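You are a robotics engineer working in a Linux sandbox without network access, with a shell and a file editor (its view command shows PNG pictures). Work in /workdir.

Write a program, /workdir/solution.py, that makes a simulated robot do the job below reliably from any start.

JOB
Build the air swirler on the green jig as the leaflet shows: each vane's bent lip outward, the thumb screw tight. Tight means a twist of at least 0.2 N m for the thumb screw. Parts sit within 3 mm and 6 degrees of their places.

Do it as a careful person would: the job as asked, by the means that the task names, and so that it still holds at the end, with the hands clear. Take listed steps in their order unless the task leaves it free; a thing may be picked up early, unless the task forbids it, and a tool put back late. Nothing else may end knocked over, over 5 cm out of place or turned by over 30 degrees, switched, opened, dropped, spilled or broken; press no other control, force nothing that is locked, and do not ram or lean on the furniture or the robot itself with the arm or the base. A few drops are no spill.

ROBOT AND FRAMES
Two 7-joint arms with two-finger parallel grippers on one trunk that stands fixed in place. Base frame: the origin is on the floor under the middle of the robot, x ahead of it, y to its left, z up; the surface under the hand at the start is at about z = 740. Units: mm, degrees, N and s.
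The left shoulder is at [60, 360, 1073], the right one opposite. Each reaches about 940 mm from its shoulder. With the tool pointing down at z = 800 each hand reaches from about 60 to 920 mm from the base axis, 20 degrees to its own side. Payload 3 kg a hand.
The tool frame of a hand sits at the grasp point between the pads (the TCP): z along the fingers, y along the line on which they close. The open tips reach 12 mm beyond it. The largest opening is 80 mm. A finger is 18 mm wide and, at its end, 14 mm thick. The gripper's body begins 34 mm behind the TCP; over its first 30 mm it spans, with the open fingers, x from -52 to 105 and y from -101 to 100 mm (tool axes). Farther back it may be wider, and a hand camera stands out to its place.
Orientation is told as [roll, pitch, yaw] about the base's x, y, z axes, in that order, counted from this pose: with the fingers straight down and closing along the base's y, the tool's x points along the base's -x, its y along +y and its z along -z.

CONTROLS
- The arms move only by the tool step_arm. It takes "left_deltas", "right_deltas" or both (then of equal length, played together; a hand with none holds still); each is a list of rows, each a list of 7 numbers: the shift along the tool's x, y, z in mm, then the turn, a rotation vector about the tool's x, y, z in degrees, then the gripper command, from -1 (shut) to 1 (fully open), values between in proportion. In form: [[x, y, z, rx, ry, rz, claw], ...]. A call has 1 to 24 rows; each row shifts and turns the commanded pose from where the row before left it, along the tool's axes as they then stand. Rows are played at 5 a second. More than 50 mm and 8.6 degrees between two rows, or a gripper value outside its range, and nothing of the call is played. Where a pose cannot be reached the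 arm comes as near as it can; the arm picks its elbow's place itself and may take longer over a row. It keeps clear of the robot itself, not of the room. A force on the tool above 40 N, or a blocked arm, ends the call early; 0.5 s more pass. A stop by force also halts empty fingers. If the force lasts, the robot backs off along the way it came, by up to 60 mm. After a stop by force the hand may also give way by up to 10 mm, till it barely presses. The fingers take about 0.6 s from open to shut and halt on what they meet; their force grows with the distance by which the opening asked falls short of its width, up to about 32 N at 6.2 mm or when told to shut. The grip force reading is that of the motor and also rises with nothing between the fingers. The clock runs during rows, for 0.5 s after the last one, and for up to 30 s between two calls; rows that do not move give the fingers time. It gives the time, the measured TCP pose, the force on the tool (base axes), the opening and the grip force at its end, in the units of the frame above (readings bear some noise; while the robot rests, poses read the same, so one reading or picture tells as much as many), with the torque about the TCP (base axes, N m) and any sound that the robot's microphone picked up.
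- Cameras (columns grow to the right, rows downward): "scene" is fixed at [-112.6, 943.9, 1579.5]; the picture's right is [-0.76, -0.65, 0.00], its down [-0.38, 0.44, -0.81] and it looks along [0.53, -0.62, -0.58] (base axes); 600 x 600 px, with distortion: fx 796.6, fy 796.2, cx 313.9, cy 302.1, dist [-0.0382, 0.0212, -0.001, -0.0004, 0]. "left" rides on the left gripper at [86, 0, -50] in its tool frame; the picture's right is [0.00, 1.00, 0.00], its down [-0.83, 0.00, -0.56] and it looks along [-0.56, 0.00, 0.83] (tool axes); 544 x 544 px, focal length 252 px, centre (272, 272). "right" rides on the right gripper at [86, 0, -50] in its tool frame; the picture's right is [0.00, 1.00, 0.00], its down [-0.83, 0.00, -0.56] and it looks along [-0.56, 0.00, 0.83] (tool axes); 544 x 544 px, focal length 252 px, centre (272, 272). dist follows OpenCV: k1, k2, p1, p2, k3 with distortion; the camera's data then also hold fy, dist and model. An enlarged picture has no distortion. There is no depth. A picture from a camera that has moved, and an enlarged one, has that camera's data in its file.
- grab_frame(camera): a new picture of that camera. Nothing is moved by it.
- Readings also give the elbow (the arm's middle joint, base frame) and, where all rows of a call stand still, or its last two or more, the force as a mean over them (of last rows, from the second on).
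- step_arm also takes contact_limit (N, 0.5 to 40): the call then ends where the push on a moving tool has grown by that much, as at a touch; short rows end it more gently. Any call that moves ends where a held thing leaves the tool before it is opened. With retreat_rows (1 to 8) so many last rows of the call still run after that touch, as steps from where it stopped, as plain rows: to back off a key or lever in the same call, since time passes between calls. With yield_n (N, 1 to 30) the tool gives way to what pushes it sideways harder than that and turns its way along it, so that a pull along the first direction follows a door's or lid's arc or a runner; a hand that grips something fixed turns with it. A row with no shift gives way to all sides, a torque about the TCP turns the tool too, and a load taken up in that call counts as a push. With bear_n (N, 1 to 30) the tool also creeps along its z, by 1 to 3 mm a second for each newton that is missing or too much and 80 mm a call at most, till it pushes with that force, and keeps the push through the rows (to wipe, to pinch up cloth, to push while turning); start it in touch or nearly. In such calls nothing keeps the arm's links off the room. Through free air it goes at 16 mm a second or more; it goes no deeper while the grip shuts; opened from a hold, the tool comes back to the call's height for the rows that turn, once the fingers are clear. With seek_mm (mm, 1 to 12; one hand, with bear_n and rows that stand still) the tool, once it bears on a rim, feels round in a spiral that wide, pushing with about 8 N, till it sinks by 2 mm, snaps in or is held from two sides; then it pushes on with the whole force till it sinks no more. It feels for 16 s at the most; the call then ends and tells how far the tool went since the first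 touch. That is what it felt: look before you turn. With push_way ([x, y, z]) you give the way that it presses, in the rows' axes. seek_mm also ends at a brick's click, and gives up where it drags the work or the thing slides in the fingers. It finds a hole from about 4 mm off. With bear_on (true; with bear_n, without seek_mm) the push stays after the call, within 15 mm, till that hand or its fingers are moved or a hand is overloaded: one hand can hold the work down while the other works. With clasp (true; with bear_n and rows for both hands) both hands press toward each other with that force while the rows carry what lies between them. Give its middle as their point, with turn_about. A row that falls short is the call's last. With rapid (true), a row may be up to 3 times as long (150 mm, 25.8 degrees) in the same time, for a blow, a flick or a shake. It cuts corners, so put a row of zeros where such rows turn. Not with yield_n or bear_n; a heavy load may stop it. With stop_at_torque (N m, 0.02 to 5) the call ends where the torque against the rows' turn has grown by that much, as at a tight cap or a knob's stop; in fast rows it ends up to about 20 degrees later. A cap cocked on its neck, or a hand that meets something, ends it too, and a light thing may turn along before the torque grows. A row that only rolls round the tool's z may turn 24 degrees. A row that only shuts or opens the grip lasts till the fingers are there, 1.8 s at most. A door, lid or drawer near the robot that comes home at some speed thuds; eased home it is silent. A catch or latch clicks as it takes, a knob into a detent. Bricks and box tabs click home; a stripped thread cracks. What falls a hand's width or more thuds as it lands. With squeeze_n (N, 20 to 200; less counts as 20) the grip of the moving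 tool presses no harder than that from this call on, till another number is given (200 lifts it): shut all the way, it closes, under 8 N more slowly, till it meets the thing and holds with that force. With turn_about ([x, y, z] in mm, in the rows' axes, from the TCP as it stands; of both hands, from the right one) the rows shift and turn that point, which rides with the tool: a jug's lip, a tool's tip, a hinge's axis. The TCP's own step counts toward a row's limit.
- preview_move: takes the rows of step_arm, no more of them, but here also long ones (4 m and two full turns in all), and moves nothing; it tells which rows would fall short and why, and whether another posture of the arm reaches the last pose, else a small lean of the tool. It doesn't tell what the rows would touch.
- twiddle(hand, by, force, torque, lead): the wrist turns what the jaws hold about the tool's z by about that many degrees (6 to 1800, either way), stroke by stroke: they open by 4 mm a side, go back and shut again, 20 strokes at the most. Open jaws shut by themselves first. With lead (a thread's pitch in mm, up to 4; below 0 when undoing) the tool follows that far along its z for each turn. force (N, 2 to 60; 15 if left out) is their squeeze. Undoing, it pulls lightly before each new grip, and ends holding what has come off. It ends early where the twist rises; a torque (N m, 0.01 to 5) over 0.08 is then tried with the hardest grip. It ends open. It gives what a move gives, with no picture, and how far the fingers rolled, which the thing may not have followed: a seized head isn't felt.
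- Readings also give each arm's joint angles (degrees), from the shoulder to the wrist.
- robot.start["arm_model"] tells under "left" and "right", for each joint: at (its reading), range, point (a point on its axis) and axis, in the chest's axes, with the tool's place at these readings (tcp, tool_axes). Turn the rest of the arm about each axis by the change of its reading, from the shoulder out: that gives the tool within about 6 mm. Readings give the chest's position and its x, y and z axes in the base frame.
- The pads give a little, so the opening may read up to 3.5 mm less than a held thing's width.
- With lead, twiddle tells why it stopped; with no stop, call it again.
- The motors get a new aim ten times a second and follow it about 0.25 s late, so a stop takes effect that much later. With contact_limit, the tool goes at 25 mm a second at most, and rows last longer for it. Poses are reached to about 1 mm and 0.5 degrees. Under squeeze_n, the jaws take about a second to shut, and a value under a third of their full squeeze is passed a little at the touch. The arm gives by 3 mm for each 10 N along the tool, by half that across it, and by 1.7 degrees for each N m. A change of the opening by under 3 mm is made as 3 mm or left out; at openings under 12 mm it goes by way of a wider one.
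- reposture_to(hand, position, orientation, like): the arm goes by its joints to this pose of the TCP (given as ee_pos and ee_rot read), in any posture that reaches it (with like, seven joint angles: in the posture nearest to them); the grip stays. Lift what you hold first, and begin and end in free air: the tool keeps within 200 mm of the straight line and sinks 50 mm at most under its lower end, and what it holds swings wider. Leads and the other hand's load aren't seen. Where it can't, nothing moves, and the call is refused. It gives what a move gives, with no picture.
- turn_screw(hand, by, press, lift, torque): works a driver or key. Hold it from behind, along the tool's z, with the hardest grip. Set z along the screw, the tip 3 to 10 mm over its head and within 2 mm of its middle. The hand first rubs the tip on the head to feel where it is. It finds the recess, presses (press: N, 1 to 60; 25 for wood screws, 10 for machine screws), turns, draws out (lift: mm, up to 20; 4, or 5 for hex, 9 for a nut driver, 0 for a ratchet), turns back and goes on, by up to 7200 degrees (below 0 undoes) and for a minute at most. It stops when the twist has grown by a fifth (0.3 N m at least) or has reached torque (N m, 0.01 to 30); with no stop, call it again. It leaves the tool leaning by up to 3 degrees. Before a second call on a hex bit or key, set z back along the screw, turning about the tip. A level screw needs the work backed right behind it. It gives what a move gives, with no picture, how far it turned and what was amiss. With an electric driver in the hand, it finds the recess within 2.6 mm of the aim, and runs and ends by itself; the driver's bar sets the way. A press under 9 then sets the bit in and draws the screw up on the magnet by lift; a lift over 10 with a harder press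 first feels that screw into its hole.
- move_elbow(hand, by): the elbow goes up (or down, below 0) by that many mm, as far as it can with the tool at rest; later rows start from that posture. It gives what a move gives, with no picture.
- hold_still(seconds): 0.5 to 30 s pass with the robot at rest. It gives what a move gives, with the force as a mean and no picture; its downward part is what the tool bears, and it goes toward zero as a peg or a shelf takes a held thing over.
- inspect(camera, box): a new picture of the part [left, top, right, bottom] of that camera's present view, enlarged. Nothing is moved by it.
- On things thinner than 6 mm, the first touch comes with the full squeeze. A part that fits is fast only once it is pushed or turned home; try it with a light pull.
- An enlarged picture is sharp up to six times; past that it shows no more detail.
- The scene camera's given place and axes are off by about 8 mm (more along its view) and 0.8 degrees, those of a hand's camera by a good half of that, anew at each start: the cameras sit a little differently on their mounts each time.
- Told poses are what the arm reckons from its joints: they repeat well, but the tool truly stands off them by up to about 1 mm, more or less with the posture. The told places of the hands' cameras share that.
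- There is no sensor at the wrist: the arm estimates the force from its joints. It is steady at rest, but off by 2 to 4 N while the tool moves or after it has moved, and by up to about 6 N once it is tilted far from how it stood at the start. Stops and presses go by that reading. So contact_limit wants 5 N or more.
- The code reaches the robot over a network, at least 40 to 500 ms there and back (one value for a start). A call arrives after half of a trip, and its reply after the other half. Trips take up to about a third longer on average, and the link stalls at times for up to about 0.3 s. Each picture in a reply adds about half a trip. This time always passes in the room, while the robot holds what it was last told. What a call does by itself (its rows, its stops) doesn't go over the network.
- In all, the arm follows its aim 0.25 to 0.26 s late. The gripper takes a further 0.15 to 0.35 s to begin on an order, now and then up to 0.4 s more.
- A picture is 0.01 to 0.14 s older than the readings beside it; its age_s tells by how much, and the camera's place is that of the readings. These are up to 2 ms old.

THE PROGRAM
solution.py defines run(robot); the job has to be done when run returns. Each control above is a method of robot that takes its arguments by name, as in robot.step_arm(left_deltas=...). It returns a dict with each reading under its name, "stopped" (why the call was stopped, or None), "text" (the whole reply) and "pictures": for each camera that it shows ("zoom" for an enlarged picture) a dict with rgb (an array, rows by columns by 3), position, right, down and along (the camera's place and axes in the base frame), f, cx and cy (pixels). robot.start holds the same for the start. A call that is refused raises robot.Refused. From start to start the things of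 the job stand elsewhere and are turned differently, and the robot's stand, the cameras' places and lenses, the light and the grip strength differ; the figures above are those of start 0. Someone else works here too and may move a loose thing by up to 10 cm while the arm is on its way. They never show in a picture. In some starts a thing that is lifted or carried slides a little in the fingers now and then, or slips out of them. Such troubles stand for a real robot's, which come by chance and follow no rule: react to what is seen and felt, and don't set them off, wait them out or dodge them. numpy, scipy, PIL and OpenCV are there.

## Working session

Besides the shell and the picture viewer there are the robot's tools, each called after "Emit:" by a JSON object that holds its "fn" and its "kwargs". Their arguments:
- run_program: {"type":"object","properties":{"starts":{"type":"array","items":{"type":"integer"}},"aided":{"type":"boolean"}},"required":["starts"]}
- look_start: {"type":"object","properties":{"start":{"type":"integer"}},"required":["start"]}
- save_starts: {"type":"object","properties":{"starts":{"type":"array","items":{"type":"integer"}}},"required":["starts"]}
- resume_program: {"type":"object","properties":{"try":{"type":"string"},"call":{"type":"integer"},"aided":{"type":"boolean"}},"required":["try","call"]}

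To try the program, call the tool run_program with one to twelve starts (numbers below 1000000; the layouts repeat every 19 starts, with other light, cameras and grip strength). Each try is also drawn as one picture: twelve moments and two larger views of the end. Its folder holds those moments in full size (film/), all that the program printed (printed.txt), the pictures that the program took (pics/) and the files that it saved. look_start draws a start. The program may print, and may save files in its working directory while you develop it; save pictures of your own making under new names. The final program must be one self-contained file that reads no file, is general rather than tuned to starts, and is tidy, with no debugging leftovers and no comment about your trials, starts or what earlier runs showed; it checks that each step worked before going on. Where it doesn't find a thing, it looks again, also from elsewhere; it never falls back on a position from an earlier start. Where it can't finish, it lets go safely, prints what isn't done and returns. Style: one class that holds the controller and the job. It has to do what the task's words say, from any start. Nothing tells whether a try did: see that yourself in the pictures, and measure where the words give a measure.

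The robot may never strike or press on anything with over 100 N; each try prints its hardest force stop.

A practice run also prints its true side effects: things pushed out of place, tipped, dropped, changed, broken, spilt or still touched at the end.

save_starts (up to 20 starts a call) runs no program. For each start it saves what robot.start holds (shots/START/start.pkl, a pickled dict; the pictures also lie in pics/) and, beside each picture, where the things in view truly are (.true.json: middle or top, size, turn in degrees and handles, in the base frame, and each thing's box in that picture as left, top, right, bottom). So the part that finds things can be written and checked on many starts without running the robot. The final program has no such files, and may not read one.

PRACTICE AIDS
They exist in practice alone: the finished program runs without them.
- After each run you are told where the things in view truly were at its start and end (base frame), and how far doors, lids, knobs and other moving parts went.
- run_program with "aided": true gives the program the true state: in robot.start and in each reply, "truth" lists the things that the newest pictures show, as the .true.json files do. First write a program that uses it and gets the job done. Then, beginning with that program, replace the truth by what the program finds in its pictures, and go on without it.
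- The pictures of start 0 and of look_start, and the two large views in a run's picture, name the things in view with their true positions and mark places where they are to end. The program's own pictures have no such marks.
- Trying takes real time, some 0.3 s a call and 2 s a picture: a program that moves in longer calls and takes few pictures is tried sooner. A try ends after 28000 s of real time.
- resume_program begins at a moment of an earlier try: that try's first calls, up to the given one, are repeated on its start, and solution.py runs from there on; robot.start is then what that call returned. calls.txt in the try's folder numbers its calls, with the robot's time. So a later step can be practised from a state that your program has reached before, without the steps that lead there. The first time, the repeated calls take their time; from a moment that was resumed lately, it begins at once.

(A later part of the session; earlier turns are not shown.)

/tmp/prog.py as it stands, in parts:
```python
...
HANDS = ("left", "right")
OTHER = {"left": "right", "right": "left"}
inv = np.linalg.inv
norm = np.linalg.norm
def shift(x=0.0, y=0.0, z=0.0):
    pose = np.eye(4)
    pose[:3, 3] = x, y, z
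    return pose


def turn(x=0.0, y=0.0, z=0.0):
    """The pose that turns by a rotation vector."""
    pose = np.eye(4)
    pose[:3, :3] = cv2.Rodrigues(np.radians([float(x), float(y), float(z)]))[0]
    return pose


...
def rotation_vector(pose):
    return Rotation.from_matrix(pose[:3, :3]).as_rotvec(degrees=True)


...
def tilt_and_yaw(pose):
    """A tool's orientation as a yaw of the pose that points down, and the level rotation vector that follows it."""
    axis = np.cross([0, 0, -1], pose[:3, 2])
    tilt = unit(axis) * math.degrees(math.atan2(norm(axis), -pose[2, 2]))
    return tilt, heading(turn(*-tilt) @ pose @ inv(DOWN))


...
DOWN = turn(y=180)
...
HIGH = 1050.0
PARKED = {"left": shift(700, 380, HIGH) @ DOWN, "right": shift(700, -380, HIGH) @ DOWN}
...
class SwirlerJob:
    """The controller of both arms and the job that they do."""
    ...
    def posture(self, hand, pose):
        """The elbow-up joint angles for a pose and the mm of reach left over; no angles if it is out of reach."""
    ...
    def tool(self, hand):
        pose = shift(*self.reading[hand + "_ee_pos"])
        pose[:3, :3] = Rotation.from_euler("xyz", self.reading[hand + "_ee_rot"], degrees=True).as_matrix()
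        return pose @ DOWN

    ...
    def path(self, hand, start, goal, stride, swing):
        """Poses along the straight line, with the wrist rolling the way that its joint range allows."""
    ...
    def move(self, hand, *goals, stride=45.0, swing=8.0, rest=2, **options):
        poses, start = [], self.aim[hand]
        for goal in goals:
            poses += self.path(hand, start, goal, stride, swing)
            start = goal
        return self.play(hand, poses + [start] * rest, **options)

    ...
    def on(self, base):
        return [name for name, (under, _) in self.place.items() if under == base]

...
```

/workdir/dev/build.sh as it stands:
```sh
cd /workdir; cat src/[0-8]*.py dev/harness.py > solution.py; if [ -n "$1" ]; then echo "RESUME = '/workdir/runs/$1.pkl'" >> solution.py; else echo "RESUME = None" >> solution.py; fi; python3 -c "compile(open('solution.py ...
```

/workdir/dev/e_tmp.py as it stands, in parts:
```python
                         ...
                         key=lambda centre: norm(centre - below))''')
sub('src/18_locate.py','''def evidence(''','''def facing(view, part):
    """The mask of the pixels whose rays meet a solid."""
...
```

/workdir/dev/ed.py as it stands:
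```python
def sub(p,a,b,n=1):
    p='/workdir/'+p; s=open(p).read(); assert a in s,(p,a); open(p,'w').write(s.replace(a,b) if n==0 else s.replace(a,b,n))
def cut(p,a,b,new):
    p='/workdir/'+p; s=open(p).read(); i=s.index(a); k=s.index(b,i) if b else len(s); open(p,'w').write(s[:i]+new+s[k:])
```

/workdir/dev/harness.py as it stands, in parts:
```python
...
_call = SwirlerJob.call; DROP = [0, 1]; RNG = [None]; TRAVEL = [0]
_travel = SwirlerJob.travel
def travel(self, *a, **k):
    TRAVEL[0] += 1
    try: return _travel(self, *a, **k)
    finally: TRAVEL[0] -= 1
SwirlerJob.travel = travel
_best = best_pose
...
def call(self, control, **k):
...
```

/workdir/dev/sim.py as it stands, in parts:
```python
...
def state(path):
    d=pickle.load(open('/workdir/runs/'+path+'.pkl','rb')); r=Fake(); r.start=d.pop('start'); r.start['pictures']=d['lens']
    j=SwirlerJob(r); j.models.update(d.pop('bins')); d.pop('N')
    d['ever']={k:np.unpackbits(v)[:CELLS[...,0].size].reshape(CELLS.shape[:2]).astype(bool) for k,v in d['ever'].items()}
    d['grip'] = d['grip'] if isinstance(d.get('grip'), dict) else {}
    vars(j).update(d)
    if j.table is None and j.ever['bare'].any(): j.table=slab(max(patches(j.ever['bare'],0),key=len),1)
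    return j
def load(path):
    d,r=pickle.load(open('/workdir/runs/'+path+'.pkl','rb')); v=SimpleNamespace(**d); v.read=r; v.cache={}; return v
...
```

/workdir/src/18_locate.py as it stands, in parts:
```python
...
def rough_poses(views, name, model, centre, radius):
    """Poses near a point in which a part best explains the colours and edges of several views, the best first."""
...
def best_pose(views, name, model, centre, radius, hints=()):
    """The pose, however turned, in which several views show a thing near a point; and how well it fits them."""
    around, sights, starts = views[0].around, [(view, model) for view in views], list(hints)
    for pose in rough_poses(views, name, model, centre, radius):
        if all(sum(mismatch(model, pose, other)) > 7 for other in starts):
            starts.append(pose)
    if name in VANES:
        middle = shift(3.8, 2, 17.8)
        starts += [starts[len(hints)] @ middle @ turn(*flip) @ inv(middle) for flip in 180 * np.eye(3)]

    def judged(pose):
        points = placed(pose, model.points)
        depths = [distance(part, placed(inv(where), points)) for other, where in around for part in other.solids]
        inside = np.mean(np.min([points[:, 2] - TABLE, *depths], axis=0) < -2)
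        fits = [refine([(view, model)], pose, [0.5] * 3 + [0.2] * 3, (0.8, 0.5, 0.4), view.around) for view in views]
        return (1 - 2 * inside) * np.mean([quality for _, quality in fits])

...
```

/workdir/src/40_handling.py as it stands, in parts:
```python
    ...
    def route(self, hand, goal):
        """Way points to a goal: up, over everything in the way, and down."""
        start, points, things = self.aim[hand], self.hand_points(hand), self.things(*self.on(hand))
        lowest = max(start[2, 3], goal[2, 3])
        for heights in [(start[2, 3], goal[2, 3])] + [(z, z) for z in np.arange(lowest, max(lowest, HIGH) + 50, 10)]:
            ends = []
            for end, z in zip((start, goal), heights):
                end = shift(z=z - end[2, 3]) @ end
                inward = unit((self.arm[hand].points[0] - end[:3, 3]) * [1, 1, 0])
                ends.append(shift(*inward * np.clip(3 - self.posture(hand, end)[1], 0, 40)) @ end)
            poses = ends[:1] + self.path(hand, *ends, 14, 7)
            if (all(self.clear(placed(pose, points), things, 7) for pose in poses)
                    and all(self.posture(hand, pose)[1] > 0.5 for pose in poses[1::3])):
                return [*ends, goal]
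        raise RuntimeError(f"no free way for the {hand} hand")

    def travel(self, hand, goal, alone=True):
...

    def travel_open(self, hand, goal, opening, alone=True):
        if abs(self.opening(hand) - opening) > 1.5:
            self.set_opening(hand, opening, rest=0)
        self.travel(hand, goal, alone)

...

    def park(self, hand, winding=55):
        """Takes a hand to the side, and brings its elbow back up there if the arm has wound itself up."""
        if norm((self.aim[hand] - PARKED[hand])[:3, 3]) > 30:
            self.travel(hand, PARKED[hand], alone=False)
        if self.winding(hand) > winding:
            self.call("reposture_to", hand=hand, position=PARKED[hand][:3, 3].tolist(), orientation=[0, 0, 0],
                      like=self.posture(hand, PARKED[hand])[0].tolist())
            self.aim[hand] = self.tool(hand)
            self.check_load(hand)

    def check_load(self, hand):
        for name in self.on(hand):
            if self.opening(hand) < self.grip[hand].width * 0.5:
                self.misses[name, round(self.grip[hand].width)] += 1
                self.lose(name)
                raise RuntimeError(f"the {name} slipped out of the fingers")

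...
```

```bash
cd /workdir/dev; cat > m5.py <<'EOF'
from sim import *
j=state('029_start111/s374')
a=load('029_start111/v092'); b=load('029_start111/v093'); j.reading=a.read['read']
A=a.tool@shift(z=75); A=shift(z=60)@A
for p in [A]+j.path('left',A,b.tool,45,20): 
    q,s=j.posture('left',p); print(p[:3,3].round(),tilt_and_yaw(p)[0].round(),None if q is None else q.round(),round(s))
import os
m=[]
for f in sorted(glob.glob('/workdir/runs/02[6-9]_start*/v*.pkl'))[::1]:
    if os.path.getsize(f)<1000: continue
    r=pickle.load(open(f,'rb'))[1]['read']
    for h in HANDS:
        if r[h+'_joint angles'][5]<22: m.append((f[14:-4],h,r[h+'_joint angles']))
for x in m: print(x)
EOF
python3 m5.py
```

```text
[494. -90. 817.] [ -0. -45.  -0.] [ 49.  33.   0. 116. -94.  32. -47.] 206
[517. -72. 824.] [ -4. -42.  -0.] [ 44.  32.   0. 116. -99.  25. -31.] 207
[539. -53. 832.] [ -9. -40.  -0.] None 202
[562. -35. 840.] [-13. -37.  -0.] None 192
[584. -17. 848.] [-17. -35.  -0.] None 174
[607.   1. 855.] [-22. -33.  -0.] None 250
[629.  19. 863.] [-26. -30.  -0.] None 170
[652.  37. 871.] [-30. -28.  -0.] None 177
[674.  55. 879.] [-35. -25.  -0.] [  28.   32.    0.  109.   92.   17. -130.] 175
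[697.  74. 886.] [-39. -23.  -0.] [  24.   33.    0.  107.   86.   25. -113.] 167
('026_start76/v135', 'left', [-20.2, 46.6, 47.9, 120.4, -13.4, -7.2, -38.8])
('026_start76/v136', 'left', [-21.1, 47.9, 48.3, 121.0, -15.0, -9.5, -38.9])
('026_start76/v137', 'left', [-33.5, 44.4, 54.6, 131.3, -19.2, -11.8, -38.8])
('026_start77/v139', 'right', [2.7, -16.3, -8.3, 165.7, -2.6, 10.7, -3.3])
('026_start77/v227', 'right', [9.1, 12.1, -8.2, 130.7, 3.7, 17.3, -1.8])
('026_start77/v243', 'right', [6.6, -16.6, -13.5, 165.8, -8.9, 10.6, 1.5])
('026_start77/v339', 'right', [10.2, -16.8, -18.1, 165.7, -14.2, 10.7, 5.5])
('026_start77/v439', 'right', [24.1, 20.3, -21.6, 119.9, 14.8, 21.8, -7.8])
('026_start77/v447', 'right', [16.7, -17.7, -26.4, 165.2, -21.9, 12.0, 10.8])
('026_start78/v049', 'left', [-21.0, 37.4, 61.3, 126.7, 36.3, 11.6, -97.0])
('026_start78/v050', 'left', [-21.0, 37.4, 61.2, 126.7, 36.3, 11.6, -97.0])
('026_start78/v068', 'left', [71.2, 48.4, -32.6, 104.2, 18.8, 17.2, 33.9])
('026_start78/v069', 'left', [77.8, 42.1, -37.2, 110.8, 16.6, 18.1, 36.8])
('026_start78/v126', 'left', [88.3, 39.9, -40.7, 119.6, -78.4, 13.5, -44.6])
('026_start78/v127', 'left', [-34.1, 58.2, 55.3, 111.9, -45.8, 4.6, -21.9])
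('026_start78/v128', 'left', [-43.9, 54.4, 58.3, 121.4, -46.9, 2.1, -23.8])
('026_start81/v116', 'right', [-25.6, 51.8, 55.9, 122.1, -24.0, 0.7, -42.5])
('026_start81/v117', 'right', [-39.4, 51.4, 63.1, 129.8, -25.8, 2.8, -45.1])
('026_start83/v075', 'right', [-6.8, 11.7, 34.9, 150.5, 14.4, 21.7, -110.1])
('026_start83/v096', 'right', [-40.5, 52.7, 68.5, 128.1, -14.9, 15.2, -80.7])
('026_start83/v097', 'right', [-40.5, 52.7, 68.5, 128.1, -14.9, 15.2, -80.7])
('026_start83/v121', 'right', [-47.1, 68.4, 72.5, 126.7, -43.3, 18.9, -62.8])
('026_start83/v122', 'right', [-47.0, 68.4, 72.5, 126.7, -43.3, 18.9, -62.9])
('026_start84/v073', 'right', [-46.5, 47.4, 73.5, 144.1, -16.8, 5.6, -59.4])
('026_start84/v074', 'right', [-46.5, 47.3, 73.4, 144.1, -16.8, 5.6, -59.4])
('026_start84/v131', 'left', [-31.9, 49.2, 50.5, 121.8, -42.9, -3.9, -17.8])
('026_start84/v132', 'left', [-43.7, 46.3, 55.2, 131.0, -46.7, -6.6, -19.2])
('026_start86/v053', 'right', [14.0, 34.2, 21.0, 124.6, -55.3, 21.5, -97.6])
('026_start86/v055', 'right', [-30.5, 26.7, 65.8, 135.3, 57.6, 17.3, -115.3])
('026_start86/v056', 'right', [-30.3, 26.8, 65.6, 135.2, 57.5, 17.2, -115.2])
('026_start86/v088', 'left', [-22.7, 55.5, 49.0, 107.8, -40.2, 1.7, -19.3])
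('026_start86/v089', 'left', [-32.6, 50.7, 52.5, 118.7, -42.1, -2.1, -20.3])
('026_start90/v074', 'left', [-44.9, 55.6, 62.8, 129.0, -36.8, 5.8, -41.6])
('026_start90/v075', 'left', [-57.2, 55.6, 68.3, 135.3, -37.9, 8.5, -45.1])
('026_start92/v091', 'left', [-33.8, 59.1, 55.1, 110.7, -51.3, 5.6, -16.6])
('026_start92/v092', 'left', [-44.4, 55.4, 58.8, 120.6, -52.1, 3.5, -18.8])
('026_start94/v030', 'left', [79.5, 35.1, -32.1, 135.8, 7.2, 0.2, 47.0])
('026_start94/v128', 'left', [-37.9, 54.1, 55.3, 116.9, -26.3, 3.0, -40.3])
('026_start94/v129', 'left', [-50.2, 52.2, 60.7, 126.3, -28.5, 1.4, -42.5])
('026_start98/v038', 'right', [2.1, 25.5, 2.3, 123.2, 8.7, 15.8, -19.7])
('026_start98/v074', 'left', [-9.5, 50.9, 41.4, 98.8, 17.3, 6.5, -66.7])
('026_start98/v075', 'left', [-22.3, 46.9, 49.8, 110.5, 17.2, 3.8, -70.6])
('026_start99/v024', 'left', [8.0, 20.8, 11.6, 130.3, 5.3, 21.6, -43.4])
('026_start99/v057', 'right', [-26.4, 28.4, 60.0, 130.8, 53.7, 19.8, -106.2])
('026_start99/v058', 'right', [-26.4, 28.4, 60.0, 130.8, 53.7, 19.8, -106.2])
('026_start99/v071', 'right', [-48.6, 69.6, 71.3, 133.8, -34.8, 9.3, -48.0])
('026_start99/v072', 'right', [-48.6, 69.6, 71.3, 133.8, -34.8, 9.3, -48.0])
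('026_start99/v085', 'right', [-52.6, 80.5, 73.5, 131.2, -58.9, 17.5, -30.9])
('026_start99/v086', 'right', [-52.5, 80.5, 73.4, 131.2, -58.9, 17.5, -30.9])
('026_start99/v101', 'right', [34.0, 35.3, -11.5, 111.5, -74.8, 14.9, -72.3])
('026_start99/v116', 'right', [-49.5, 74.2, 72.1, 132.0, -46.2, 12.8, -39.4])
('026_start99/v117', 'right', [-49.5, 74.2, 72.1, 132.0, -46.2, 12.8, -39.4])
('026_start99/v154', 'right', [12.4, 60.2, 5.6, 72.0, -55.1, 20.4, -112.0])
('026_start99/v186', 'left', [5.6, 48.2, 18.6, 85.9, 50.4, 21.8, -89.4])
('026_start99/v187', 'left', [-2.2, 40.7, 23.6, 97.4, 54.7, 19.7, -97.2])
('027_start83/v186', 'right', [-44.5, 61.7, 71.0, 127.1, -36.3, 18.7, -41.7])
('027_start83/v187', 'right', [-44.5, 61.7, 71.0, 127.1, -36.2, 18.7, -41.7])
('028_start77/v047', 'right', [-14.0, 24.1, 58.0, 132.1, 69.3, 15.8, -118.7])
('028_start77/v048', 'right', [-14.0, 24.2, 58.0, 132.1, 69.3, 15.7, -118.7])
('028_start77/v090', 'left', [-41.8, 48.9, 56.6, 127.6, -26.1, -2.8, -39.2])
('028_start77/v091', 'left', [-55.3, 47.8, 62.9, 136.0, -29.5, -2.7, -41.2])
('029_start100/v066', 'left', [-37.0, 57.9, 60.4, 123.0, -50.2, 5.7, -25.7])
('029_start100/v067', 'left', [-49.2, 57.7, 66.4, 130.1, -49.2, 9.2, -30.1])
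('029_start101/v027', 'right', [15.9, 61.3, 8.4, 71.1, -58.1, 18.1, -115.9])
('029_start101/v068', 'left', [-26.4, 57.0, 51.6, 103.6, -20.5, 7.8, -42.3])
('029_start101/v069', 'left', [-37.4, 54.2, 56.8, 113.0, -21.2, 6.9, -44.9])
('029_start102/v050', 'left', [-24.9, 34.6, 62.1, 128.9, 41.5, 14.1, -102.3])
('029_start102/v051', 'left', [-24.9, 34.6, 62.1, 128.9, 41.5, 14.0, -102.3])
('029_start102/v099', 'right', [21.5, 38.5, 12.1, 98.9, 75.9, 15.1, -102.2])
('029_start102/v100', 'right', [14.7, 30.7, 16.1, 109.0, 84.0, 16.1, -112.9])
('029_start103/v054', 'left', [-31.8, 49.0, 50.4, 121.8, -42.5, -4.1, -18.5])
('029_start103/v055', 'left', [-42.9, 45.6, 54.7, 131.1, -46.2, -7.1, -19.4])
('029_start104/v041', 'right', [13.8, 31.6, -4.0, 112.6, 0.0, 20.1, 8.2])
('029_start104/v063', 'left', [-20.4, 60.0, 50.4, 98.0, -30.0, 8.1, -31.4])
('029_start104/v064', 'left', [-30.3, 55.9, 53.4, 110.4, -30.8, 2.1, -32.9])
('029_start105/v063', 'right', [22.3, 25.7, 1.5, 133.5, -1.2, 20.5, 24.3])
('029_start105/v065', 'left', [-24.6, 57.6, 50.9, 106.5, -49.8, 3.8, -12.5])
('029_start105/v066', 'left', [-34.0, 52.8, 54.1, 116.6, -50.4, 1.6, -13.8])
('029_start106/v058', 'left', [-15.4, 11.4, 7.6, 147.7, -4.0, 21.0, -46.2])
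('029_start106/v067', 'left', [-21.6, 48.1, 45.3, 117.4, -43.4, -5.7, -11.9])
('029_start106/v068', 'left', [-32.3, 44.0, 49.9, 127.2, -46.5, -8.8, -12.4])
('029_start107/v056', 'left', [-23.9, 58.8, 56.7, 110.4, -28.8, 8.6, -41.4])
('029_start107/v057', 'left', [-35.0, 56.3, 61.5, 118.9, -29.3, 9.3, -44.0])
('029_start108/v036', 'right', [19.8, 24.9, -6.5, 124.8, -4.0, 15.0, 17.2])
('029_start108/v049', 'right', [5.6, 61.4, 15.6, 71.7, -33.4, 20.3, -156.7])
('029_start108/v053', 'left', [-24.4, 55.0, 49.8, 104.3, -11.3, 6.1, -48.9])
('029_start108/v054', 'left', [-36.1, 52.4, 55.8, 115.1, -12.8, 3.1, -51.3])
('029_start109/v061', 'left', [-44.8, 55.1, 62.8, 129.3, -35.9, 5.6, -42.0])
('029_start109/v062', 'left', [-57.5, 56.1, 68.7, 135.1, -36.4, 9.7, -45.8])
('029_start110/v053', 'left', [19.9, 25.0, 12.4, 135.8, -15.0, 20.4, 44.8])
('029_start110/v055', 'left', [-46.2, 43.7, 65.5, 132.9, 20.1, 7.8, -90.1])
('029_start110/v056', 'left', [-60.2, 42.7, 72.1, 138.3, 18.3, 11.7, -92.6])
('029_start111/v061', 'right', [33.7, 27.9, -5.8, 130.5, 7.0, 21.5, 21.8])
('029_start111/v090', 'right', [35.6, 14.3, -0.7, 144.3, -60.6, 14.8, -63.8])
('029_start111/v091', 'right', [33.5, 26.4, -1.6, 132.9, 1.8, 20.9, 30.1])
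('029_start111/v093', 'left', [2.8, 51.3, 10.3, 78.9, -124.9, -32.6, 84.4])
('029_start111/v094', 'left', [-9.6, 44.3, 18.4, 94.2, -120.3, -30.0, 71.2])
```

```bash
cd /workdir/dev; cat > e1.py <<'EOF'
from ed import *
sub('src/40_handling.py','''            poses = ends[:1] + self.path(hand, *ends, 14, 7)
''','''            poses = ends[:1] + self.path(hand, *ends, 14, 7)
            if min(map(lean, ends)) > 25 and any(self.posture(hand, pose)[0] is None for pose in poses[::3]):
                middle = poses[len(poses) // 2]
                ends.insert(1, shift(*middle[:3, 3]) @ turn(z=tilt_and_yaw(middle)[1]) @ DOWN)
                poses = ends[:1] + self.path(hand, *ends[:2], 14, 7) + self.path(hand, *ends[1:], 14, 7)
''')
cut('src/40_handling.py','    def travel(self','    def travel_open','''    def follow_route(self, hand, goal):
        """Takes a hand to a pose through free air; False if the arm falls short of it."""
        arrived = self.move(hand, *self.route(hand, goal))
        self.check_load(hand)
        error = inv(goal) @ self.tool(hand)
        if arrived or norm(error[:3, 3]) < 3 and norm(rotation_vector(error)) < 2:
            return True
        if "force" in str(self.reading["stopped"]):
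            raise RuntimeError(f"the {hand} hand met something on its way")
        return False

    def travel(self, hand, goal, alone=True):
        """Takes a hand to a pose, with the other hand out of its way if it is to work alone."""
        if alone:
            self.park(OTHER[hand])
        for attempt in range(3):
            winding = (120 if self.on(hand) else 70, 30, -1)[attempt]
            if alone and self.winding(hand) > winding:
                self.park(hand, min(winding, 30))
            if self.follow_route(hand, goal):
                return
        raise RuntimeError(f"the {hand} hand did not get where it should")

''')
cut('src/40_handling.py','    def park(self','            self.call("reposture_to"','''    def park(self, hand, winding=55):
        """Takes a hand to the side, and sets its joints right there if the arm has wound itself up or is stuck."""
        stuck = norm((self.aim[hand] - PARKED[hand])[:3, 3]) > 30 and not self.follow_route(hand, PARKED[hand])
        if stuck and self.move(hand, shift(z=max(0.0, HIGH - self.aim[hand][2, 3])) @ self.aim[hand]):
            self.move(hand, shift(*(PARKED[hand] - self.aim[hand])[:3, 3]) @ self.aim[hand])
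        if stuck or self.winding(hand) > winding:
''')
sub('src/18_locate.py','''    for pose in rough_poses(views, name, model, centre, radius):
''','''    rough = rough_poses(views, name, model, centre, radius)
    for pose in rough:
''')
sub('src/18_locate.py','starts[len(hints)] @ middle','rough[0] @ middle')
sub('dev/harness.py',"_travel = SwirlerJob.travel\ndef travel","_travel = SwirlerJob.follow_route\ndef travel")
sub('dev/harness.py',"SwirlerJob.travel = travel","SwirlerJob.follow_route = travel")
EOF
python3 e1.py; cat sum.sh; cd ..; ls runs/029_start111/s3*; sh dev/build.sh 029_start111/s374
```

```text
for d in "$@"; do echo "== $d"; grep -E "^ +[0-9]+ c" $d/log.txt | grep -E "DROPPED|SETBACK|> drag|> unseat|> move_away|> show|> find_comb|joints" | grep -v "slipped out" | cut -c1-90 | awk '{k=$3" "$4" "$5" "$6" "$7; if (k==p) {n++} else {if (n) printf "(+%d) ", n; n=0; $1=""; printf "%s;", $0}; p=k} END {print ""}' | sed -E 's/ h-?[0-9]+ l[0-9]+>/>/g; s/joints \[[^]]*\]/joints/g; s/SETBACK the /!/g; s/DROPPED/DROP/g' | cut -c1-900; done
runs/029_start111/s304.pkl
runs/029_start111/s314.pkl
runs/029_start111/s332.pkl
runs/029_start111/s349.pkl
runs/029_start111/s370.pkl
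runs/029_start111/s374.pkl
runs/029_start111/s377.pkl
runs/029_start111/s380.pkl
runs/029_start111/s383.pkl
runs/029_start111/s386.pkl
runs/029_start111/s389.pkl
runs/029_start111/s392.pkl
```

Emit:
{"fn": "resume_program", "kwargs": {"try": "029_start111", "call": 374}}

```text
start 111: the program ran to its end; ended at 824 s after 20 calls; force stops 0; side effects: none; picture: runs/030_start111/film.png
truly, at the start (base frame, mm): back plate middle [619.0, 318.0, 773.0], turned 39.0 degrees; swirl vane middle [528.0, 28.0, 769.0], turned 38.0 degrees; swirl vane middle [550.0, -1.0, 769.0], turned 38.0 degrees; swirl vane middle [572.0, -29.0, 769.0], turned 38.0 degrees; swirl vane middle [594.0, -58.0, 769.0], turned 38.0 degrees; swirl vane middle [616.0, -86.0, 769.0], turned 38.0 degrees; swirl vane middle [638.0, -115.0, 769.0], turned 38.0 degrees; shroud plate middle [647.0, 537.0, 747.0], turned 137.0 degrees; flame cone middle [604.0, 168.0, 750.0], turned 20.0 degrees; thumb screw middle [619.0, -276.0, 754.0], turned 65.0 degrees; vane comb middle [582.0, -48.0, 745.0], turned -52.0 degrees; screw block middle [770.0, -200.0, 754.0], turned -90.0 degrees
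truly, at the end (base frame, mm): back plate middle [700.0, 70.0, 785.0], turned 30.0 degrees; swirl vane middle [676.0, 37.0, 781.0], turned -80.0 degrees; swirl vane middle [724.0, 103.0, 781.0], turned 100.0 degrees; swirl vane middle [683.0, 107.0, 781.0], turned 160.0 degrees; swirl vane middle [742.0, 66.0, 781.0], turned 40.0 degrees; swirl vane middle [717.0, 32.0, 781.0], turned -20.0 degrees; swirl vane middle [659.0, 74.0, 781.0], turned -139.0 degrees; shroud plate middle [700.0, 70.0, 806.0], turned 90.0 degrees; flame cone middle [701.0, 69.0, 824.0], turned 4.0 degrees; thumb screw middle [700.0, 70.0, 826.0], turned -30.0 degrees; screw block middle [770.0, -200.0, 754.0], turned -90.0 degrees; parts bin middle [990.0, -400.0, 800.0], turned -94.0 degrees; parts bin middle [990.0, 540.0, 800.0], turned -87.0 degrees; swirler leaflet middle [926.0, 82.0, 873.0], turned -72.0 degrees
END 824.3
```

```bash
cd /workdir; grep -H "SETBACK.*slipped" runs/029_start*/log.txt | cut -c1-120; grep -A14 "> check_vanes" runs/029_start106/log.txt | grep -E "vane [56]" | cut -c1-120; grep -h "call twiddle" runs/029_start10[0-3]/log.txt | cut -c1-260; sh dev/build.sh; echo "DROP[:] = [0.15, 1.5]" >> solution.py
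```

```text
runs/029_start102/log.txt:  120 c79 SETBACK the vane 1 slipped out of the fingers
runs/029_start102/log.txt:  423 c246 SETBACK the vane 5 slipped out of the fingers
runs/029_start102/log.txt:  571 c332 SETBACK the shroud plate slipped out of the fingers
runs/029_start111/log.txt:  410 c253 SETBACK the thumb screw slipped out of the fingers
runs/029_start111/log.txt:  513 c313 SETBACK the thumb screw slipped out of the fingers
  354 c200   fit v57 vane 5 q0.67 d -0.0 -0.2 1.1 0.3 -0.6 0.1 <637 58 763 h160 l1>
  354 c200   fit v57 vane 6 q0.72 d 0.3 0.2 0.1 -0.3 0.1 -0.2 <662 -20 762 h-20 l0>
  607 c296   call twiddle None | fingers rolled: 1080.0 strokes: 7
  682 c300   call twiddle None | fingers rolled: 1080.0 strokes: 7
  754 c304   call twiddle None | fingers rolled: 900.0 strokes: 6
  799 c308   call twiddle the twist at the wrist rose to the torque asked for | fingers rolled: 247.0 strokes: 5
  657 c311   call twiddle None | fingers rolled: 1060.0 strokes: 7
  727 c314   call twiddle None | fingers rolled: 1060.0 strokes: 7
  761 c317   call twiddle it turns too hard, or the strokes slip, at about 0.32 N m | fingers rolled: 175.0 strokes: 4
  798 c419   call twiddle None | fingers rolled: 1060.0 strokes: 7
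  870 c422   call twiddle None | fingers rolled: 1060.0 strokes: 7
  903 c425   call twiddle the twist at the wrist rose to the torque asked for | fingers rolled: 154.0 strokes: 4
  508 c266   call twiddle None | fingers rolled: 1070.0 strokes: 7
  580 c269   call twiddle None | fingers rolled: 1070.0 strokes: 7
  616 c272   call twiddle the twist at the wrist rose to the torque asked for | fingers rolled: 195.0 strokes: 4
```

Emit:
{"fn": "run_program", "kwargs": {"starts": [112,113,114,115,116,117,118,119,120,121,122,123]}}

```text
start 112: the program ran to its end; ended at 829 s after 387 calls; force stops 0; side effects: none; picture: runs/031_start112/film.png
truly, at the start (base frame, mm): back plate middle [753.0, 236.0, 773.0], turned 46.0 degrees; swirl vane middle [533.0, -68.0, 769.0], turned 12.0 degrees; swirl vane middle [541.0, -103.0, 769.0], turned 12.0 degrees; swirl vane middle [548.0, -139.0, 769.0], turned 12.0 degrees; swirl vane middle [555.0, -174.0, 769.0], turned 12.0 degrees; swirl vane middle [563.0, -209.0, 769.0], turned 12.0 degrees; swirl vane middle [570.0, -244.0, 769.0], turned 12.0 degrees; shroud plate middle [686.0, 514.0, 747.0], turned -5.0 degrees; flame cone middle [834.0, -86.0, 750.0], turned 139.0 degrees; thumb screw middle [846.0, 50.0, 754.0], turned 49.0 degrees; vane comb middle [549.0, -160.0, 745.0], turned -78.0 degrees; screw block middle [770.0, -200.0, 754.0], turned -90.0 degrees
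truly, at the end (base frame, mm): back plate middle [700.0, 70.0, 785.0], turned 29.0 degrees; swirl vane middle [659.0, 74.0, 781.0], turned -141.0 degrees; swirl vane middle [676.0, 36.0, 781.0], turned -81.0 degrees; swirl vane middle [724.0, 103.0, 781.0], turned 100.0 degrees; swirl vane middle [684.0, 108.0, 781.0], turned 160.0 degrees; swirl vane middle [741.0, 66.0, 781.0], turned 40.0 degrees; swirl vane middle [717.0, 32.0, 781.0], turned -20.0 degrees; shroud plate middle [700.0, 70.0, 806.0], turned -31.0 degrees; flame cone middle [700.0, 69.0, 824.0], turned -177.0 degrees; thumb screw middle [700.0, 70.0, 826.0], turned 114.0 degrees; screw block middle [770.0, -200.0, 754.0], turned -90.0 degrees; vane comb middle [549.0, -160.0, 745.0], turned -78.0 degrees; parts bin middle [990.0, -400.0, 800.0], turned -94.0 degrees; parts bin middle [990.0, 540.0, 800.0], turned -87.0 degrees
END 828.8

start 113: the program ran to its end; ended at 1078 s after 479 calls; force stops 0; side effects: none; picture: runs/031_start113/film.png
truly, at the start (base frame, mm): back plate middle [502.0, 157.0, 773.0], turned 45.0 degrees; swirl vane middle [580.0, 1.0, 769.0], turned -30.0 degrees; swirl vane middle [562.0, -30.0, 769.0], turned -30.0 degrees; swirl vane middle [544.0, -61.0, 769.0], turned -30.0 degrees; swirl vane middle [526.0, -92.0, 769.0], turned -30.0 degrees; swirl vane middle [507.0, -124.0, 769.0], turned -30.0 degrees; swirl vane middle [489.0, -155.0, 769.0], turned -30.0 degrees; shroud plate middle [655.0, 420.0, 747.0], turned -147.0 degrees; flame cone middle [832.0, 79.0, 750.0], turned -71.0 degrees; thumb screw middle [794.0, -39.0, 754.0], turned -171.0 degrees; vane comb middle [530.0, -78.0, 745.0], turned -120.0 degrees;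 screw block middle [770.0, -150.0, 754.0], turned -90.0 degrees
truly, at the end (base frame, mm): back plate middle [700.0, 120.0, 785.0], turned 29.0 degrees; swirl vane middle [741.0, 115.0, 781.0], turned 39.0 degrees; swirl vane middle [659.0, 125.0, 781.0], turned -141.0 degrees; swirl vane middle [717.0, 82.0, 781.0], turned -22.0 degrees; swirl vane middle [675.0, 87.0, 781.0], turned -82.0 degrees; swirl vane middle [725.0, 153.0, 781.0], turned 100.0 degrees; swirl vane middle [684.0, 158.0, 781.0], turned 159.0 degrees; shroud plate middle [700.0, 120.0, 806.0], turned 147.0 degrees; flame cone middle [700.0, 120.0, 824.0], turned 23.0 degrees; thumb screw middle [700.0, 120.0, 826.0], turned -77.0 degrees; screw block middle [770.0, -150.0, 754.0], turned -90.0 degrees; parts bin middle [990.0, -350.0, 800.0], turned -94.0 degrees
END 1078.1

start 114: the program ran to its end; ended at 854 s after 387 calls; force stops 0; side effects: none; picture: runs/031_start114/film.png
truly, at the start (base frame, mm): back plate middle [502.0, 135.0, 773.0], turned 143.0 degrees; swirl vane middle [482.0, -109.0, 769.0], turned 25.0 degrees; swirl vane middle [497.0, -141.0, 769.0], turned 25.0 degrees; swirl vane middle [513.0, -174.0, 769.0], turned 25.0 degrees; swirl vane middle [528.0, -206.0, 769.0], turned 25.0 degrees; swirl vane middle [543.0, -239.0, 769.0], turned 25.0 degrees; swirl vane middle [559.0, -271.0, 769.0], turned 25.0 degrees; shroud plate middle [577.0, 441.0, 747.0], turned 116.0 degrees; flame cone middle [773.0, -108.0, 750.0], turned -2.0 degrees; thumb screw middle [793.0, 106.0, 754.0], turned -111.0 degrees; screw block middle [720.0, -250.0, 754.0], turned -90.0 degrees; vane comb middle [518.0, -194.0, 745.0], turned -65.0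 degrees; swirler leaflet middle [941.0, 87.0, 873.0], turned -86.0 degrees; parts bin middle [940.0, -450.0, 800.0], turned -94.0 degrees
truly, at the end (base frame, mm): back plate middle [650.0, 20.0, 785.0], turned 150.0 degrees; swirl vane middle [626.0, -13.0, 781.0], turned -80.0 degrees; swirl vane middle [674.0, 53.0, 781.0], turned 100.0 degrees; swirl vane middle [691.0, 16.0, 781.0], turned 40.0 degrees; swirl vane middle [632.0, 57.0, 781.0], turned 160.0 degrees; swirl vane middle [609.0, 23.0, 781.0], turned -139.0 degrees; swirl vane middle [668.0, -18.0, 781.0], turned -20.0 degrees; shroud plate middle [650.0, 20.0, 806.0], turned 90.0 degrees; flame cone middle [650.0, 20.0, 824.0], turned 14.0 degrees; thumb screw middle [650.0, 20.0, 826.0], turned -62.0 degrees; screw block middle [720.0, -250.0, 754.0], turned -90.0 degrees; parts bin middle [940.0, -450.0, 800.0], turned -94.0 degrees; parts bin middle [940.0, 490.0, 800.0], turned -87.0 degrees; vane comb middle [518.0, -194.0, 745.0], turned -65.0 degrees; swirler leaflet middle [941.0, 87.0, 873.0], turned -86.0 degrees
END 853.6

start 115: the program ran to its end; ended at 1188 s after 497 calls; force stops 0; side effects: none; picture: runs/031_start115/film.png
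truly, at the start (base frame, mm): back plate middle [687.0, 299.0, 773.0], turned -76.0 degrees; swirl vane middle [548.0, -4.0, 769.0], turned -36.0 degrees; swirl vane middle [527.0, -33.0, 769.0], turned -36.0 degrees; swirl vane middle [506.0, -62.0, 769.0], turned -36.0 degrees; swirl vane middle [485.0, -91.0, 769.0], turned -36.0 degrees; swirl vane middle [464.0, -121.0, 769.0], turned -36.0 degrees; swirl vane middle [443.0, -150.0, 769.0], turned -36.0 degrees; shroud plate middle [702.0, 492.0, 747.0], turned -121.0 degrees; flame cone middle [761.0, -223.0, 750.0], turned 27.0 degrees; thumb screw middle [676.0, -84.0, 754.0], turned -96.0 degrees; vane comb middle [491.0, -77.0, 745.0], turned -126.0 degrees; screw block middle [720.0, -150.0, 754.0], turned -90.0 degrees
truly, at the end (base frame, mm): back plate middle [650.0, 120.0, 785.0], turned -90.0 degrees; swirl vane middle [691.0, 116.0, 781.0], turned 40.0 degrees; swirl vane middle [609.0, 123.0, 781.0], turned -138.0 degrees; swirl vane middle [668.0, 82.0, 781.0], turned -20.0 degrees; swirl vane middle [627.0, 86.0, 781.0], turned -79.0 degrees; swirl vane middle [674.0, 153.0, 781.0], turned 102.0 degrees; swirl vane middle [632.0, 157.0, 781.0], turned 161.0 degrees; shroud plate middle [650.0, 119.0, 806.0], turned -150.0 degrees; flame cone middle [650.0, 119.0, 824.0], turned 67.0 degrees; thumb screw middle [650.0, 120.0, 826.0], turned -61.0 degrees; parts bin middle [940.0, -350.0, 800.0], turned -94.0 degrees; screw block middle [720.0, -150.0, 754.0], turned -90.0 degrees; parts bin middle [940.0, 590.0, 800.0], turned -87.0 degrees
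END 1187.7

start 116: the program ran to its end; ended at 1529 s after 597 calls; force stops 0; side effects: none; picture: runs/031_start116/film.png
truly, at the start (base frame, mm): back plate middle [477.0, 223.0, 773.0], turned -94.0 degrees; swirl vane middle [622.0, -71.0, 769.0], turned 0.0 degrees; swirl vane middle [622.0, -107.0, 769.0], turned 0.0 degrees; swirl vane middle [622.0, -143.0, 769.0], turned 0.0 degrees; swirl vane middle [622.0, -179.0, 769.0], turned 0.0 degrees; swirl vane middle [622.0, -215.0, 769.0], turned 0.0 degrees; swirl vane middle [622.0, -251.0, 769.0], turned 0.0 degrees; shroud plate middle [671.0, 460.0, 747.0], turned 146.0 degrees; flame cone middle [537.0, 25.0, 750.0], turned 60.0 degrees; thumb screw middle [785.0, -270.0, 754.0], turned -139.0 degrees; vane comb middle [618.0, -163.0, 745.0], turned -90.0 degrees; screw block middle [770.0, -200.0, 754.0], turned -90.0 degrees
truly, at the end (base frame, mm): back plate middle [700.0, 70.0, 785.0], turned -90.0 degrees; swirl vane middle [658.0, 74.0, 781.0], turned -140.0 degrees; swirl vane middle [683.0, 108.0, 781.0], turned 160.0 degrees; swirl vane middle [741.0, 66.0, 781.0], turned 40.0 degrees; swirl vane middle [724.0, 103.0, 781.0], turned 100.0 degrees; swirl vane middle [676.0, 37.0, 781.0], turned -79.0 degrees; swirl vane middle [718.0, 32.0, 781.0], turned -20.0 degrees; shroud plate middle [700.0, 70.0, 806.0], turned 90.0 degrees; flame cone middle [699.0, 70.0, 824.0], turned 29.0 degrees; thumb screw middle [700.0, 70.0, 826.0], turned 78.0 degrees; screw block middle [770.0, -200.0, 754.0], turned -90.0 degrees; vane comb middle [618.0, -164.0, 745.0], turned -90.0 degrees; parts bin middle [990.0, -400.0, 800.0], turned -94.0 degrees; swirler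 leaflet middle [945.0, 125.0, 873.0], turned -79.0 degrees; parts bin middle [990.0, 540.0, 800.0], turned -87.0 degrees
END 1528.9

start 117: the program ran to its end; ended at 696 s after 325 calls; force stops 0; side effects: none; picture: runs/031_start117/film.png
truly, at the start (base frame, mm): back plate middle [744.0, 212.0, 773.0], turned -78.0 degrees; swirl vane middle [653.0, -132.0, 769.0], turned 16.0 degrees; swirl vane middle [663.0, -167.0, 769.0], turned 16.0 degrees; swirl vane middle [673.0, -202.0, 769.0], turned 16.0 degrees; swirl vane middle [683.0, -236.0, 769.0], turned 16.0 degrees; swirl vane middle [693.0, -271.0, 769.0], turned 16.0 degrees; swirl vane middle [703.0, -305.0, 769.0], turned 16.0 degrees; shroud plate middle [781.0, 438.0, 747.0], turned 48.0 degrees; flame cone middle [610.0, 64.0, 750.0], turned 116.0 degrees; thumb screw middle [676.0, -56.0, 754.0], turned 92.0 degrees; vane comb middle [675.0, -223.0, 745.0], turned -74.0 degrees; screw block middle [820.0, -250.0, 754.0], turned -90.0 degrees
truly, at the end (base frame, mm): back plate middle [750.0, 20.0, 785.0], turned -90.0 degrees; swirl vane middle [774.0, 53.0, 781.0], turned 100.0 degrees; swirl vane middle [709.0, 24.0, 781.0], turned -140.0 degrees; swirl vane middle [726.0, -13.0, 781.0], turned -80.0 degrees; swirl vane middle [767.0, -17.0, 781.0], turned -20.0 degrees; swirl vane middle [733.0, 58.0, 781.0], turned 160.0 degrees; swirl vane middle [791.0, 17.0, 781.0], turned 40.0 degrees; shroud plate middle [750.0, 20.0, 806.0], turned 30.0 degrees; flame cone middle [750.0, 20.0, 824.0], turned 94.0 degrees; thumb screw middle [750.0, 20.0, 826.0], turned 115.0 degrees; vane comb middle [675.0, -223.0, 745.0], turned -74.0 degrees; screw block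 middle [820.0, -250.0, 754.0], turned -90.0 degrees
END 695.8

start 118: the program ran to its end; ended at 840 s after 396 calls; force stops 0; side effects: none; picture: runs/031_start118/film.png
truly, at the start (base frame, mm): back plate middle [594.0, 153.0, 773.0], turned 92.0 degrees; swirl vane middle [725.0, -65.0, 769.0], turned -8.0 degrees; swirl vane middle [720.0, -100.0, 769.0], turned -8.0 degrees; swirl vane middle [715.0, -136.0, 769.0], turned -8.0 degrees; swirl vane middle [710.0, -172.0, 769.0], turned -8.0 degrees; swirl vane middle [705.0, -207.0, 769.0], turned -8.0 degrees; swirl vane middle [699.0, -243.0, 769.0], turned -8.0 degrees; shroud plate middle [829.0, 415.0, 747.0], turned -124.0 degrees; flame cone middle [833.0, 243.0, 750.0], turned -128.0 degrees; thumb screw middle [910.0, -128.0, 754.0], turned -30.0 degrees; vane comb middle [708.0, -156.0, 745.0], turned -98.0 degrees
truly, at the end (base frame, mm): back plate middle [800.0, 70.0, 785.0], turned 150.0 degrees; swirl vane middle [824.0, 103.0, 781.0], turned 101.0 degrees; swirl vane middle [841.0, 66.0, 781.0], turned 40.0 degrees; swirl vane middle [817.0, 32.0, 781.0], turned -21.0 degrees; swirl vane middle [782.0, 107.0, 781.0], turned 160.0 degrees; swirl vane middle [759.0, 74.0, 781.0], turned -140.0 degrees; swirl vane middle [776.0, 36.0, 781.0], turned -80.0 degrees; shroud plate middle [800.0, 70.0, 806.0], turned -91.0 degrees; flame cone middle [800.0, 70.0, 824.0], turned -144.0 degrees; thumb screw middle [800.0, 70.0, 826.0], turned -121.0 degrees; vane comb middle [708.0, -156.0, 745.0], turned -98.0 degrees; screw block middle [870.0, -200.0, 754.0], turned -90.0 degrees
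END 840.2

start 119: the program ran to its end; ended at 1197 s after 502 calls; force stops 0; side effects: none; picture: runs/031_start119/film.png
truly, at the start (base frame, mm): back plate middle [651.0, 219.0, 773.0], turned 165.0 degrees; swirl vane middle [592.0, -103.0, 769.0], turned 0.0 degrees; swirl vane middle [592.0, -139.0, 769.0], turned 0.0 degrees; swirl vane middle [592.0, -175.0, 769.0], turned 0.0 degrees; swirl vane middle [592.0, -211.0, 769.0], turned 0.0 degrees; swirl vane middle [592.0, -247.0, 769.0], turned 0.0 degrees; swirl vane middle [592.0, -283.0, 769.0], turned 0.0 degrees; shroud plate middle [592.0, 454.0, 747.0], turned 116.0 degrees; flame cone middle [430.0, 19.0, 750.0], turned -26.0 degrees; thumb screw middle [768.0, -294.0, 754.0], turned 139.0 degrees; vane comb middle [588.0, -196.0, 745.0], turned -90.0 degrees; swirler leaflet middle [922.0, 48.0, 873.0], turned -92.0 degrees; screw block middle [670.0, -250.0, 754.0], turned -90.0 degrees
truly, at the end (base frame, mm): back plate middle [600.0, 20.0, 785.0], turned 150.0 degrees; swirl vane middle [559.0, 23.0, 781.0], turned -138.0 degrees; swirl vane middle [618.0, -18.0, 781.0], turned -19.0 degrees; swirl vane middle [577.0, -14.0, 781.0], turned -78.0 degrees; swirl vane middle [624.0, 54.0, 781.0], turned 102.0 degrees; swirl vane middle [641.0, 16.0, 781.0], turned 42.0 degrees; swirl vane middle [582.0, 57.0, 781.0], turned 160.0 degrees; shroud plate middle [600.0, 19.0, 806.0], turned 90.0 degrees; flame cone middle [600.0, 19.0, 824.0], turned -13.0 degrees; thumb screw middle [600.0, 20.0, 826.0], turned 22.0 degrees; screw block middle [670.0, -250.0, 754.0], turned -90.0 degrees; parts bin middle [890.0, -450.0, 800.0], turned -94.0 degrees; parts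 bin middle [890.0, 490.0, 800.0], turned -87.0 degrees; vane comb middle [588.0, -195.0, 745.0], turned -90.0 degrees
END 1197.1

start 120: the program ran to its end; ended at 1558 s after 725 calls; force stops 0; side effects: none; picture: runs/031_start120/film.png
truly, at the start (base frame, mm): back plate middle [534.0, 49.0, 773.0], turned -143.0 degrees; swirl vane middle [685.0, -114.0, 769.0], turned -27.0 degrees; swirl vane middle [669.0, -147.0, 769.0], turned -27.0 degrees; swirl vane middle [653.0, -179.0, 769.0], turned -27.0 degrees; swirl vane middle [637.0, -211.0, 769.0], turned -27.0 degrees; swirl vane middle [621.0, -243.0, 769.0], turned -27.0 degrees; swirl vane middle [604.0, -275.0, 769.0], turned -27.0 degrees; shroud plate middle [671.0, 411.0, 747.0], turned -9.0 degrees; flame cone middle [872.0, -24.0, 750.0], turned -9.0 degrees; thumb screw middle [860.0, -127.0, 754.0], turned -177.0 degrees; vane comb middle [640.0, -196.0, 745.0], turned -117.0 degrees
truly, at the end (base frame, mm): back plate middle [750.0, 70.0, 785.0], turned -150.0 degrees; swirl vane middle [791.0, 67.0, 781.0], turned 41.0 degrees; swirl vane middle [774.0, 103.0, 781.0], turned 102.0 degrees; swirl vane middle [732.0, 107.0, 781.0], turned 161.0 degrees; swirl vane middle [709.0, 73.0, 781.0], turned -138.0 degrees; swirl vane middle [768.0, 32.0, 781.0], turned -19.0 degrees; swirl vane middle [727.0, 36.0, 781.0], turned -79.0 degrees; shroud plate middle [751.0, 70.0, 806.0], turned -30.0 degrees; flame cone middle [751.0, 70.0, 824.0], turned -82.0 degrees; thumb screw middle [750.0, 70.0, 826.0], turned -42.0 degrees; vane comb middle [640.0, -195.0, 745.0], turned -117.0 degrees; screw block middle [820.0, -200.0, 754.0], turned -90.0 degrees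; parts bin middle [1040.0, -400.0, 800.0], turned -94.0 degrees
END 1558.3

start 121: the program ran to its end; ended at 673 s after 286 calls; force stops 0; side effects: none; picture: runs/031_start121/film.png
truly, at the start (base frame, mm): back plate middle [537.0, 78.0, 773.0], turned 106.0 degrees; swirl vane middle [636.0, -176.0, 769.0], turned 19.0 degrees; swirl vane middle [648.0, -210.0, 769.0], turned 19.0 degrees; swirl vane middle [660.0, -244.0, 769.0], turned 19.0 degrees; swirl vane middle [672.0, -278.0, 769.0], turned 19.0 degrees; swirl vane middle [684.0, -312.0, 769.0], turned 19.0 degrees; swirl vane middle [696.0, -346.0, 769.0], turned 19.0 degrees; shroud plate middle [734.0, 400.0, 747.0], turned -131.0 degrees; flame cone middle [836.0, 64.0, 750.0], turned 25.0 degrees; thumb screw middle [538.0, -268.0, 754.0], turned 106.0 degrees; vane comb middle [663.0, -265.0, 745.0], turned -71.0 degrees; screw block middle [770.0, -250.0, 754.0], turned -90.0 degrees
truly, at the end (base frame, mm): back plate middle [700.0, 20.0, 785.0], turned 90.0 degrees; swirl vane middle [659.0, 24.0, 781.0], turned -140.0 degrees; swirl vane middle [676.0, -13.0, 781.0], turned -80.0 degrees; swirl vane middle [741.0, 16.0, 781.0], turned 40.0 degrees; swirl vane middle [683.0, 57.0, 781.0], turned 160.0 degrees; swirl vane middle [717.0, -18.0, 781.0], turned -20.0 degrees; swirl vane middle [724.0, 53.0, 781.0], turned 100.0 degrees; shroud plate middle [700.0, 20.0, 806.0], turned -150.0 degrees; flame cone middle [700.0, 20.0, 824.0], turned 100.0 degrees; thumb screw middle [700.0, 20.0, 826.0], turned -128.0 degrees; vane comb middle [663.0, -265.0, 745.0], turned -71.0 degrees; screw block middle [770.0, -250.0, 754.0], turned -90.0 degrees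; parts bin middle [990.0, -450.0, 800.0], turned -94.0 degrees; parts bin middle [990.0, 490.0, 800.0], turned -87.0 degrees
END 673.2

start 122: the program ran to its end; ended at 919 s after 368 calls; force stops 0; side effects: none; picture: runs/031_start122/film.png
truly, at the start (base frame, mm): back plate middle [625.0, 297.0, 773.0], turned -23.0 degrees; swirl vane middle [547.0, -88.0, 769.0], turned -35.0 degrees; swirl vane middle [526.0, -117.0, 769.0], turned -35.0 degrees; swirl vane middle [505.0, -147.0, 769.0], turned -35.0 degrees; swirl vane middle [484.0, -176.0, 769.0], turned -35.0 degrees; swirl vane middle [463.0, -206.0, 769.0], turned -35.0 degrees; swirl vane middle [443.0, -235.0, 769.0], turned -35.0 degrees; shroud plate middle [630.0, 548.0, 747.0], turned -51.0 degrees; flame cone middle [539.0, 57.0, 750.0], turned 8.0 degrees; thumb screw middle [675.0, -51.0, 754.0], turned -50.0 degrees; vane comb middle [490.0, -162.0, 745.0], turned -125.0 degrees; screw block middle [720.0, -200.0, 754.0], turned -90.0 degrees; swirler leaflet middle [908.0, 58.0, 873.0], turned -93.0 degrees
truly, at the end (base frame, mm): back plate middle [650.0, 70.0, 785.0], turned -30.0 degrees; swirl vane middle [609.0, 73.0, 781.0], turned -139.0 degrees; swirl vane middle [668.0, 32.0, 781.0], turned -20.0 degrees; swirl vane middle [626.0, 36.0, 781.0], turned -80.0 degrees; swirl vane middle [691.0, 66.0, 781.0], turned 41.0 degrees; swirl vane middle [674.0, 104.0, 781.0], turned 100.0 degrees; swirl vane middle [633.0, 107.0, 781.0], turned 161.0 degrees; shroud plate middle [650.0, 70.0, 806.0], turned -91.0 degrees; flame cone middle [650.0, 69.0, 824.0], turned -54.0 degrees; thumb screw middle [650.0, 70.0, 826.0], turned 77.0 degrees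; screw block middle [720.0, -200.0, 754.0], turned -90.0 degrees; parts bin middle [940.0, -400.0, 800.0], turned -94.0 degrees; parts bin middle [940.0, 540.0, 800.0], turned -87.0 degrees; vane comb middle [490.0, -162.0, 745.0], turned -125.0 degrees; swirler leaflet middle [908.0, 58.0, 873.0], turned -93.0 degrees
END 919.3

start 123: the program ran to its end; ended at 885 s after 400 calls; force stops 0; side effects: none; picture: runs/031_start123/film.png
truly, at the start (base frame, mm): back plate middle [565.0, 100.0, 773.0], turned -61.0 degrees; swirl vane middle [737.0, -101.0, 769.0], turned 3.0 degrees; swirl vane middle [738.0, -137.0, 769.0], turned 3.0 degrees; swirl vane middle [740.0, -172.0, 769.0], turned 3.0 degrees; swirl vane middle [742.0, -208.0, 769.0], turned 3.0 degrees; swirl vane middle [743.0, -244.0, 769.0], turned 3.0 degrees; swirl vane middle [745.0, -280.0, 769.0], turned 3.0 degrees; shroud plate middle [738.0, 308.0, 747.0], turned 99.0 degrees; flame cone middle [586.0, -310.0, 750.0], turned 74.0 degrees; thumb screw middle [660.0, -370.0, 754.0], turned -25.0 degrees; vane comb middle [737.0, -193.0, 745.0], turned -87.0 degrees; swirler leaflet middle [1001.0, 34.0, 873.0], turned -98.0 degrees; screw block middle [820.0, -250.0, 754.0], turned -90.0 degrees
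truly, at the end (base frame, mm): back plate middle [750.0, 20.0, 785.0], turned -90.0 degrees; swirl vane middle [775.0, 53.0, 781.0], turned 100.0 degrees; swirl vane middle [709.0, 25.0, 781.0], turned -140.0 degrees; swirl vane middle [726.0, -13.0, 781.0], turned -80.0 degrees; swirl vane middle [767.0, -17.0, 781.0], turned -20.0 degrees; swirl vane middle [791.0, 17.0, 781.0], turned 40.0 degrees; swirl vane middle [733.0, 58.0, 781.0], turned 160.0 degrees; shroud plate middle [750.0, 20.0, 806.0], turned 89.0 degrees; flame cone middle [750.0, 20.0, 824.0], turned 85.0 degrees; thumb screw middle [750.0, 20.0, 826.0], turned 82.0 degrees; screw block middle [820.0, -250.0, 754.0], turned -90.0 degrees; vane comb middle [738.0, -196.0, 745.0], turned -87.0 degrees
END 885.3
```

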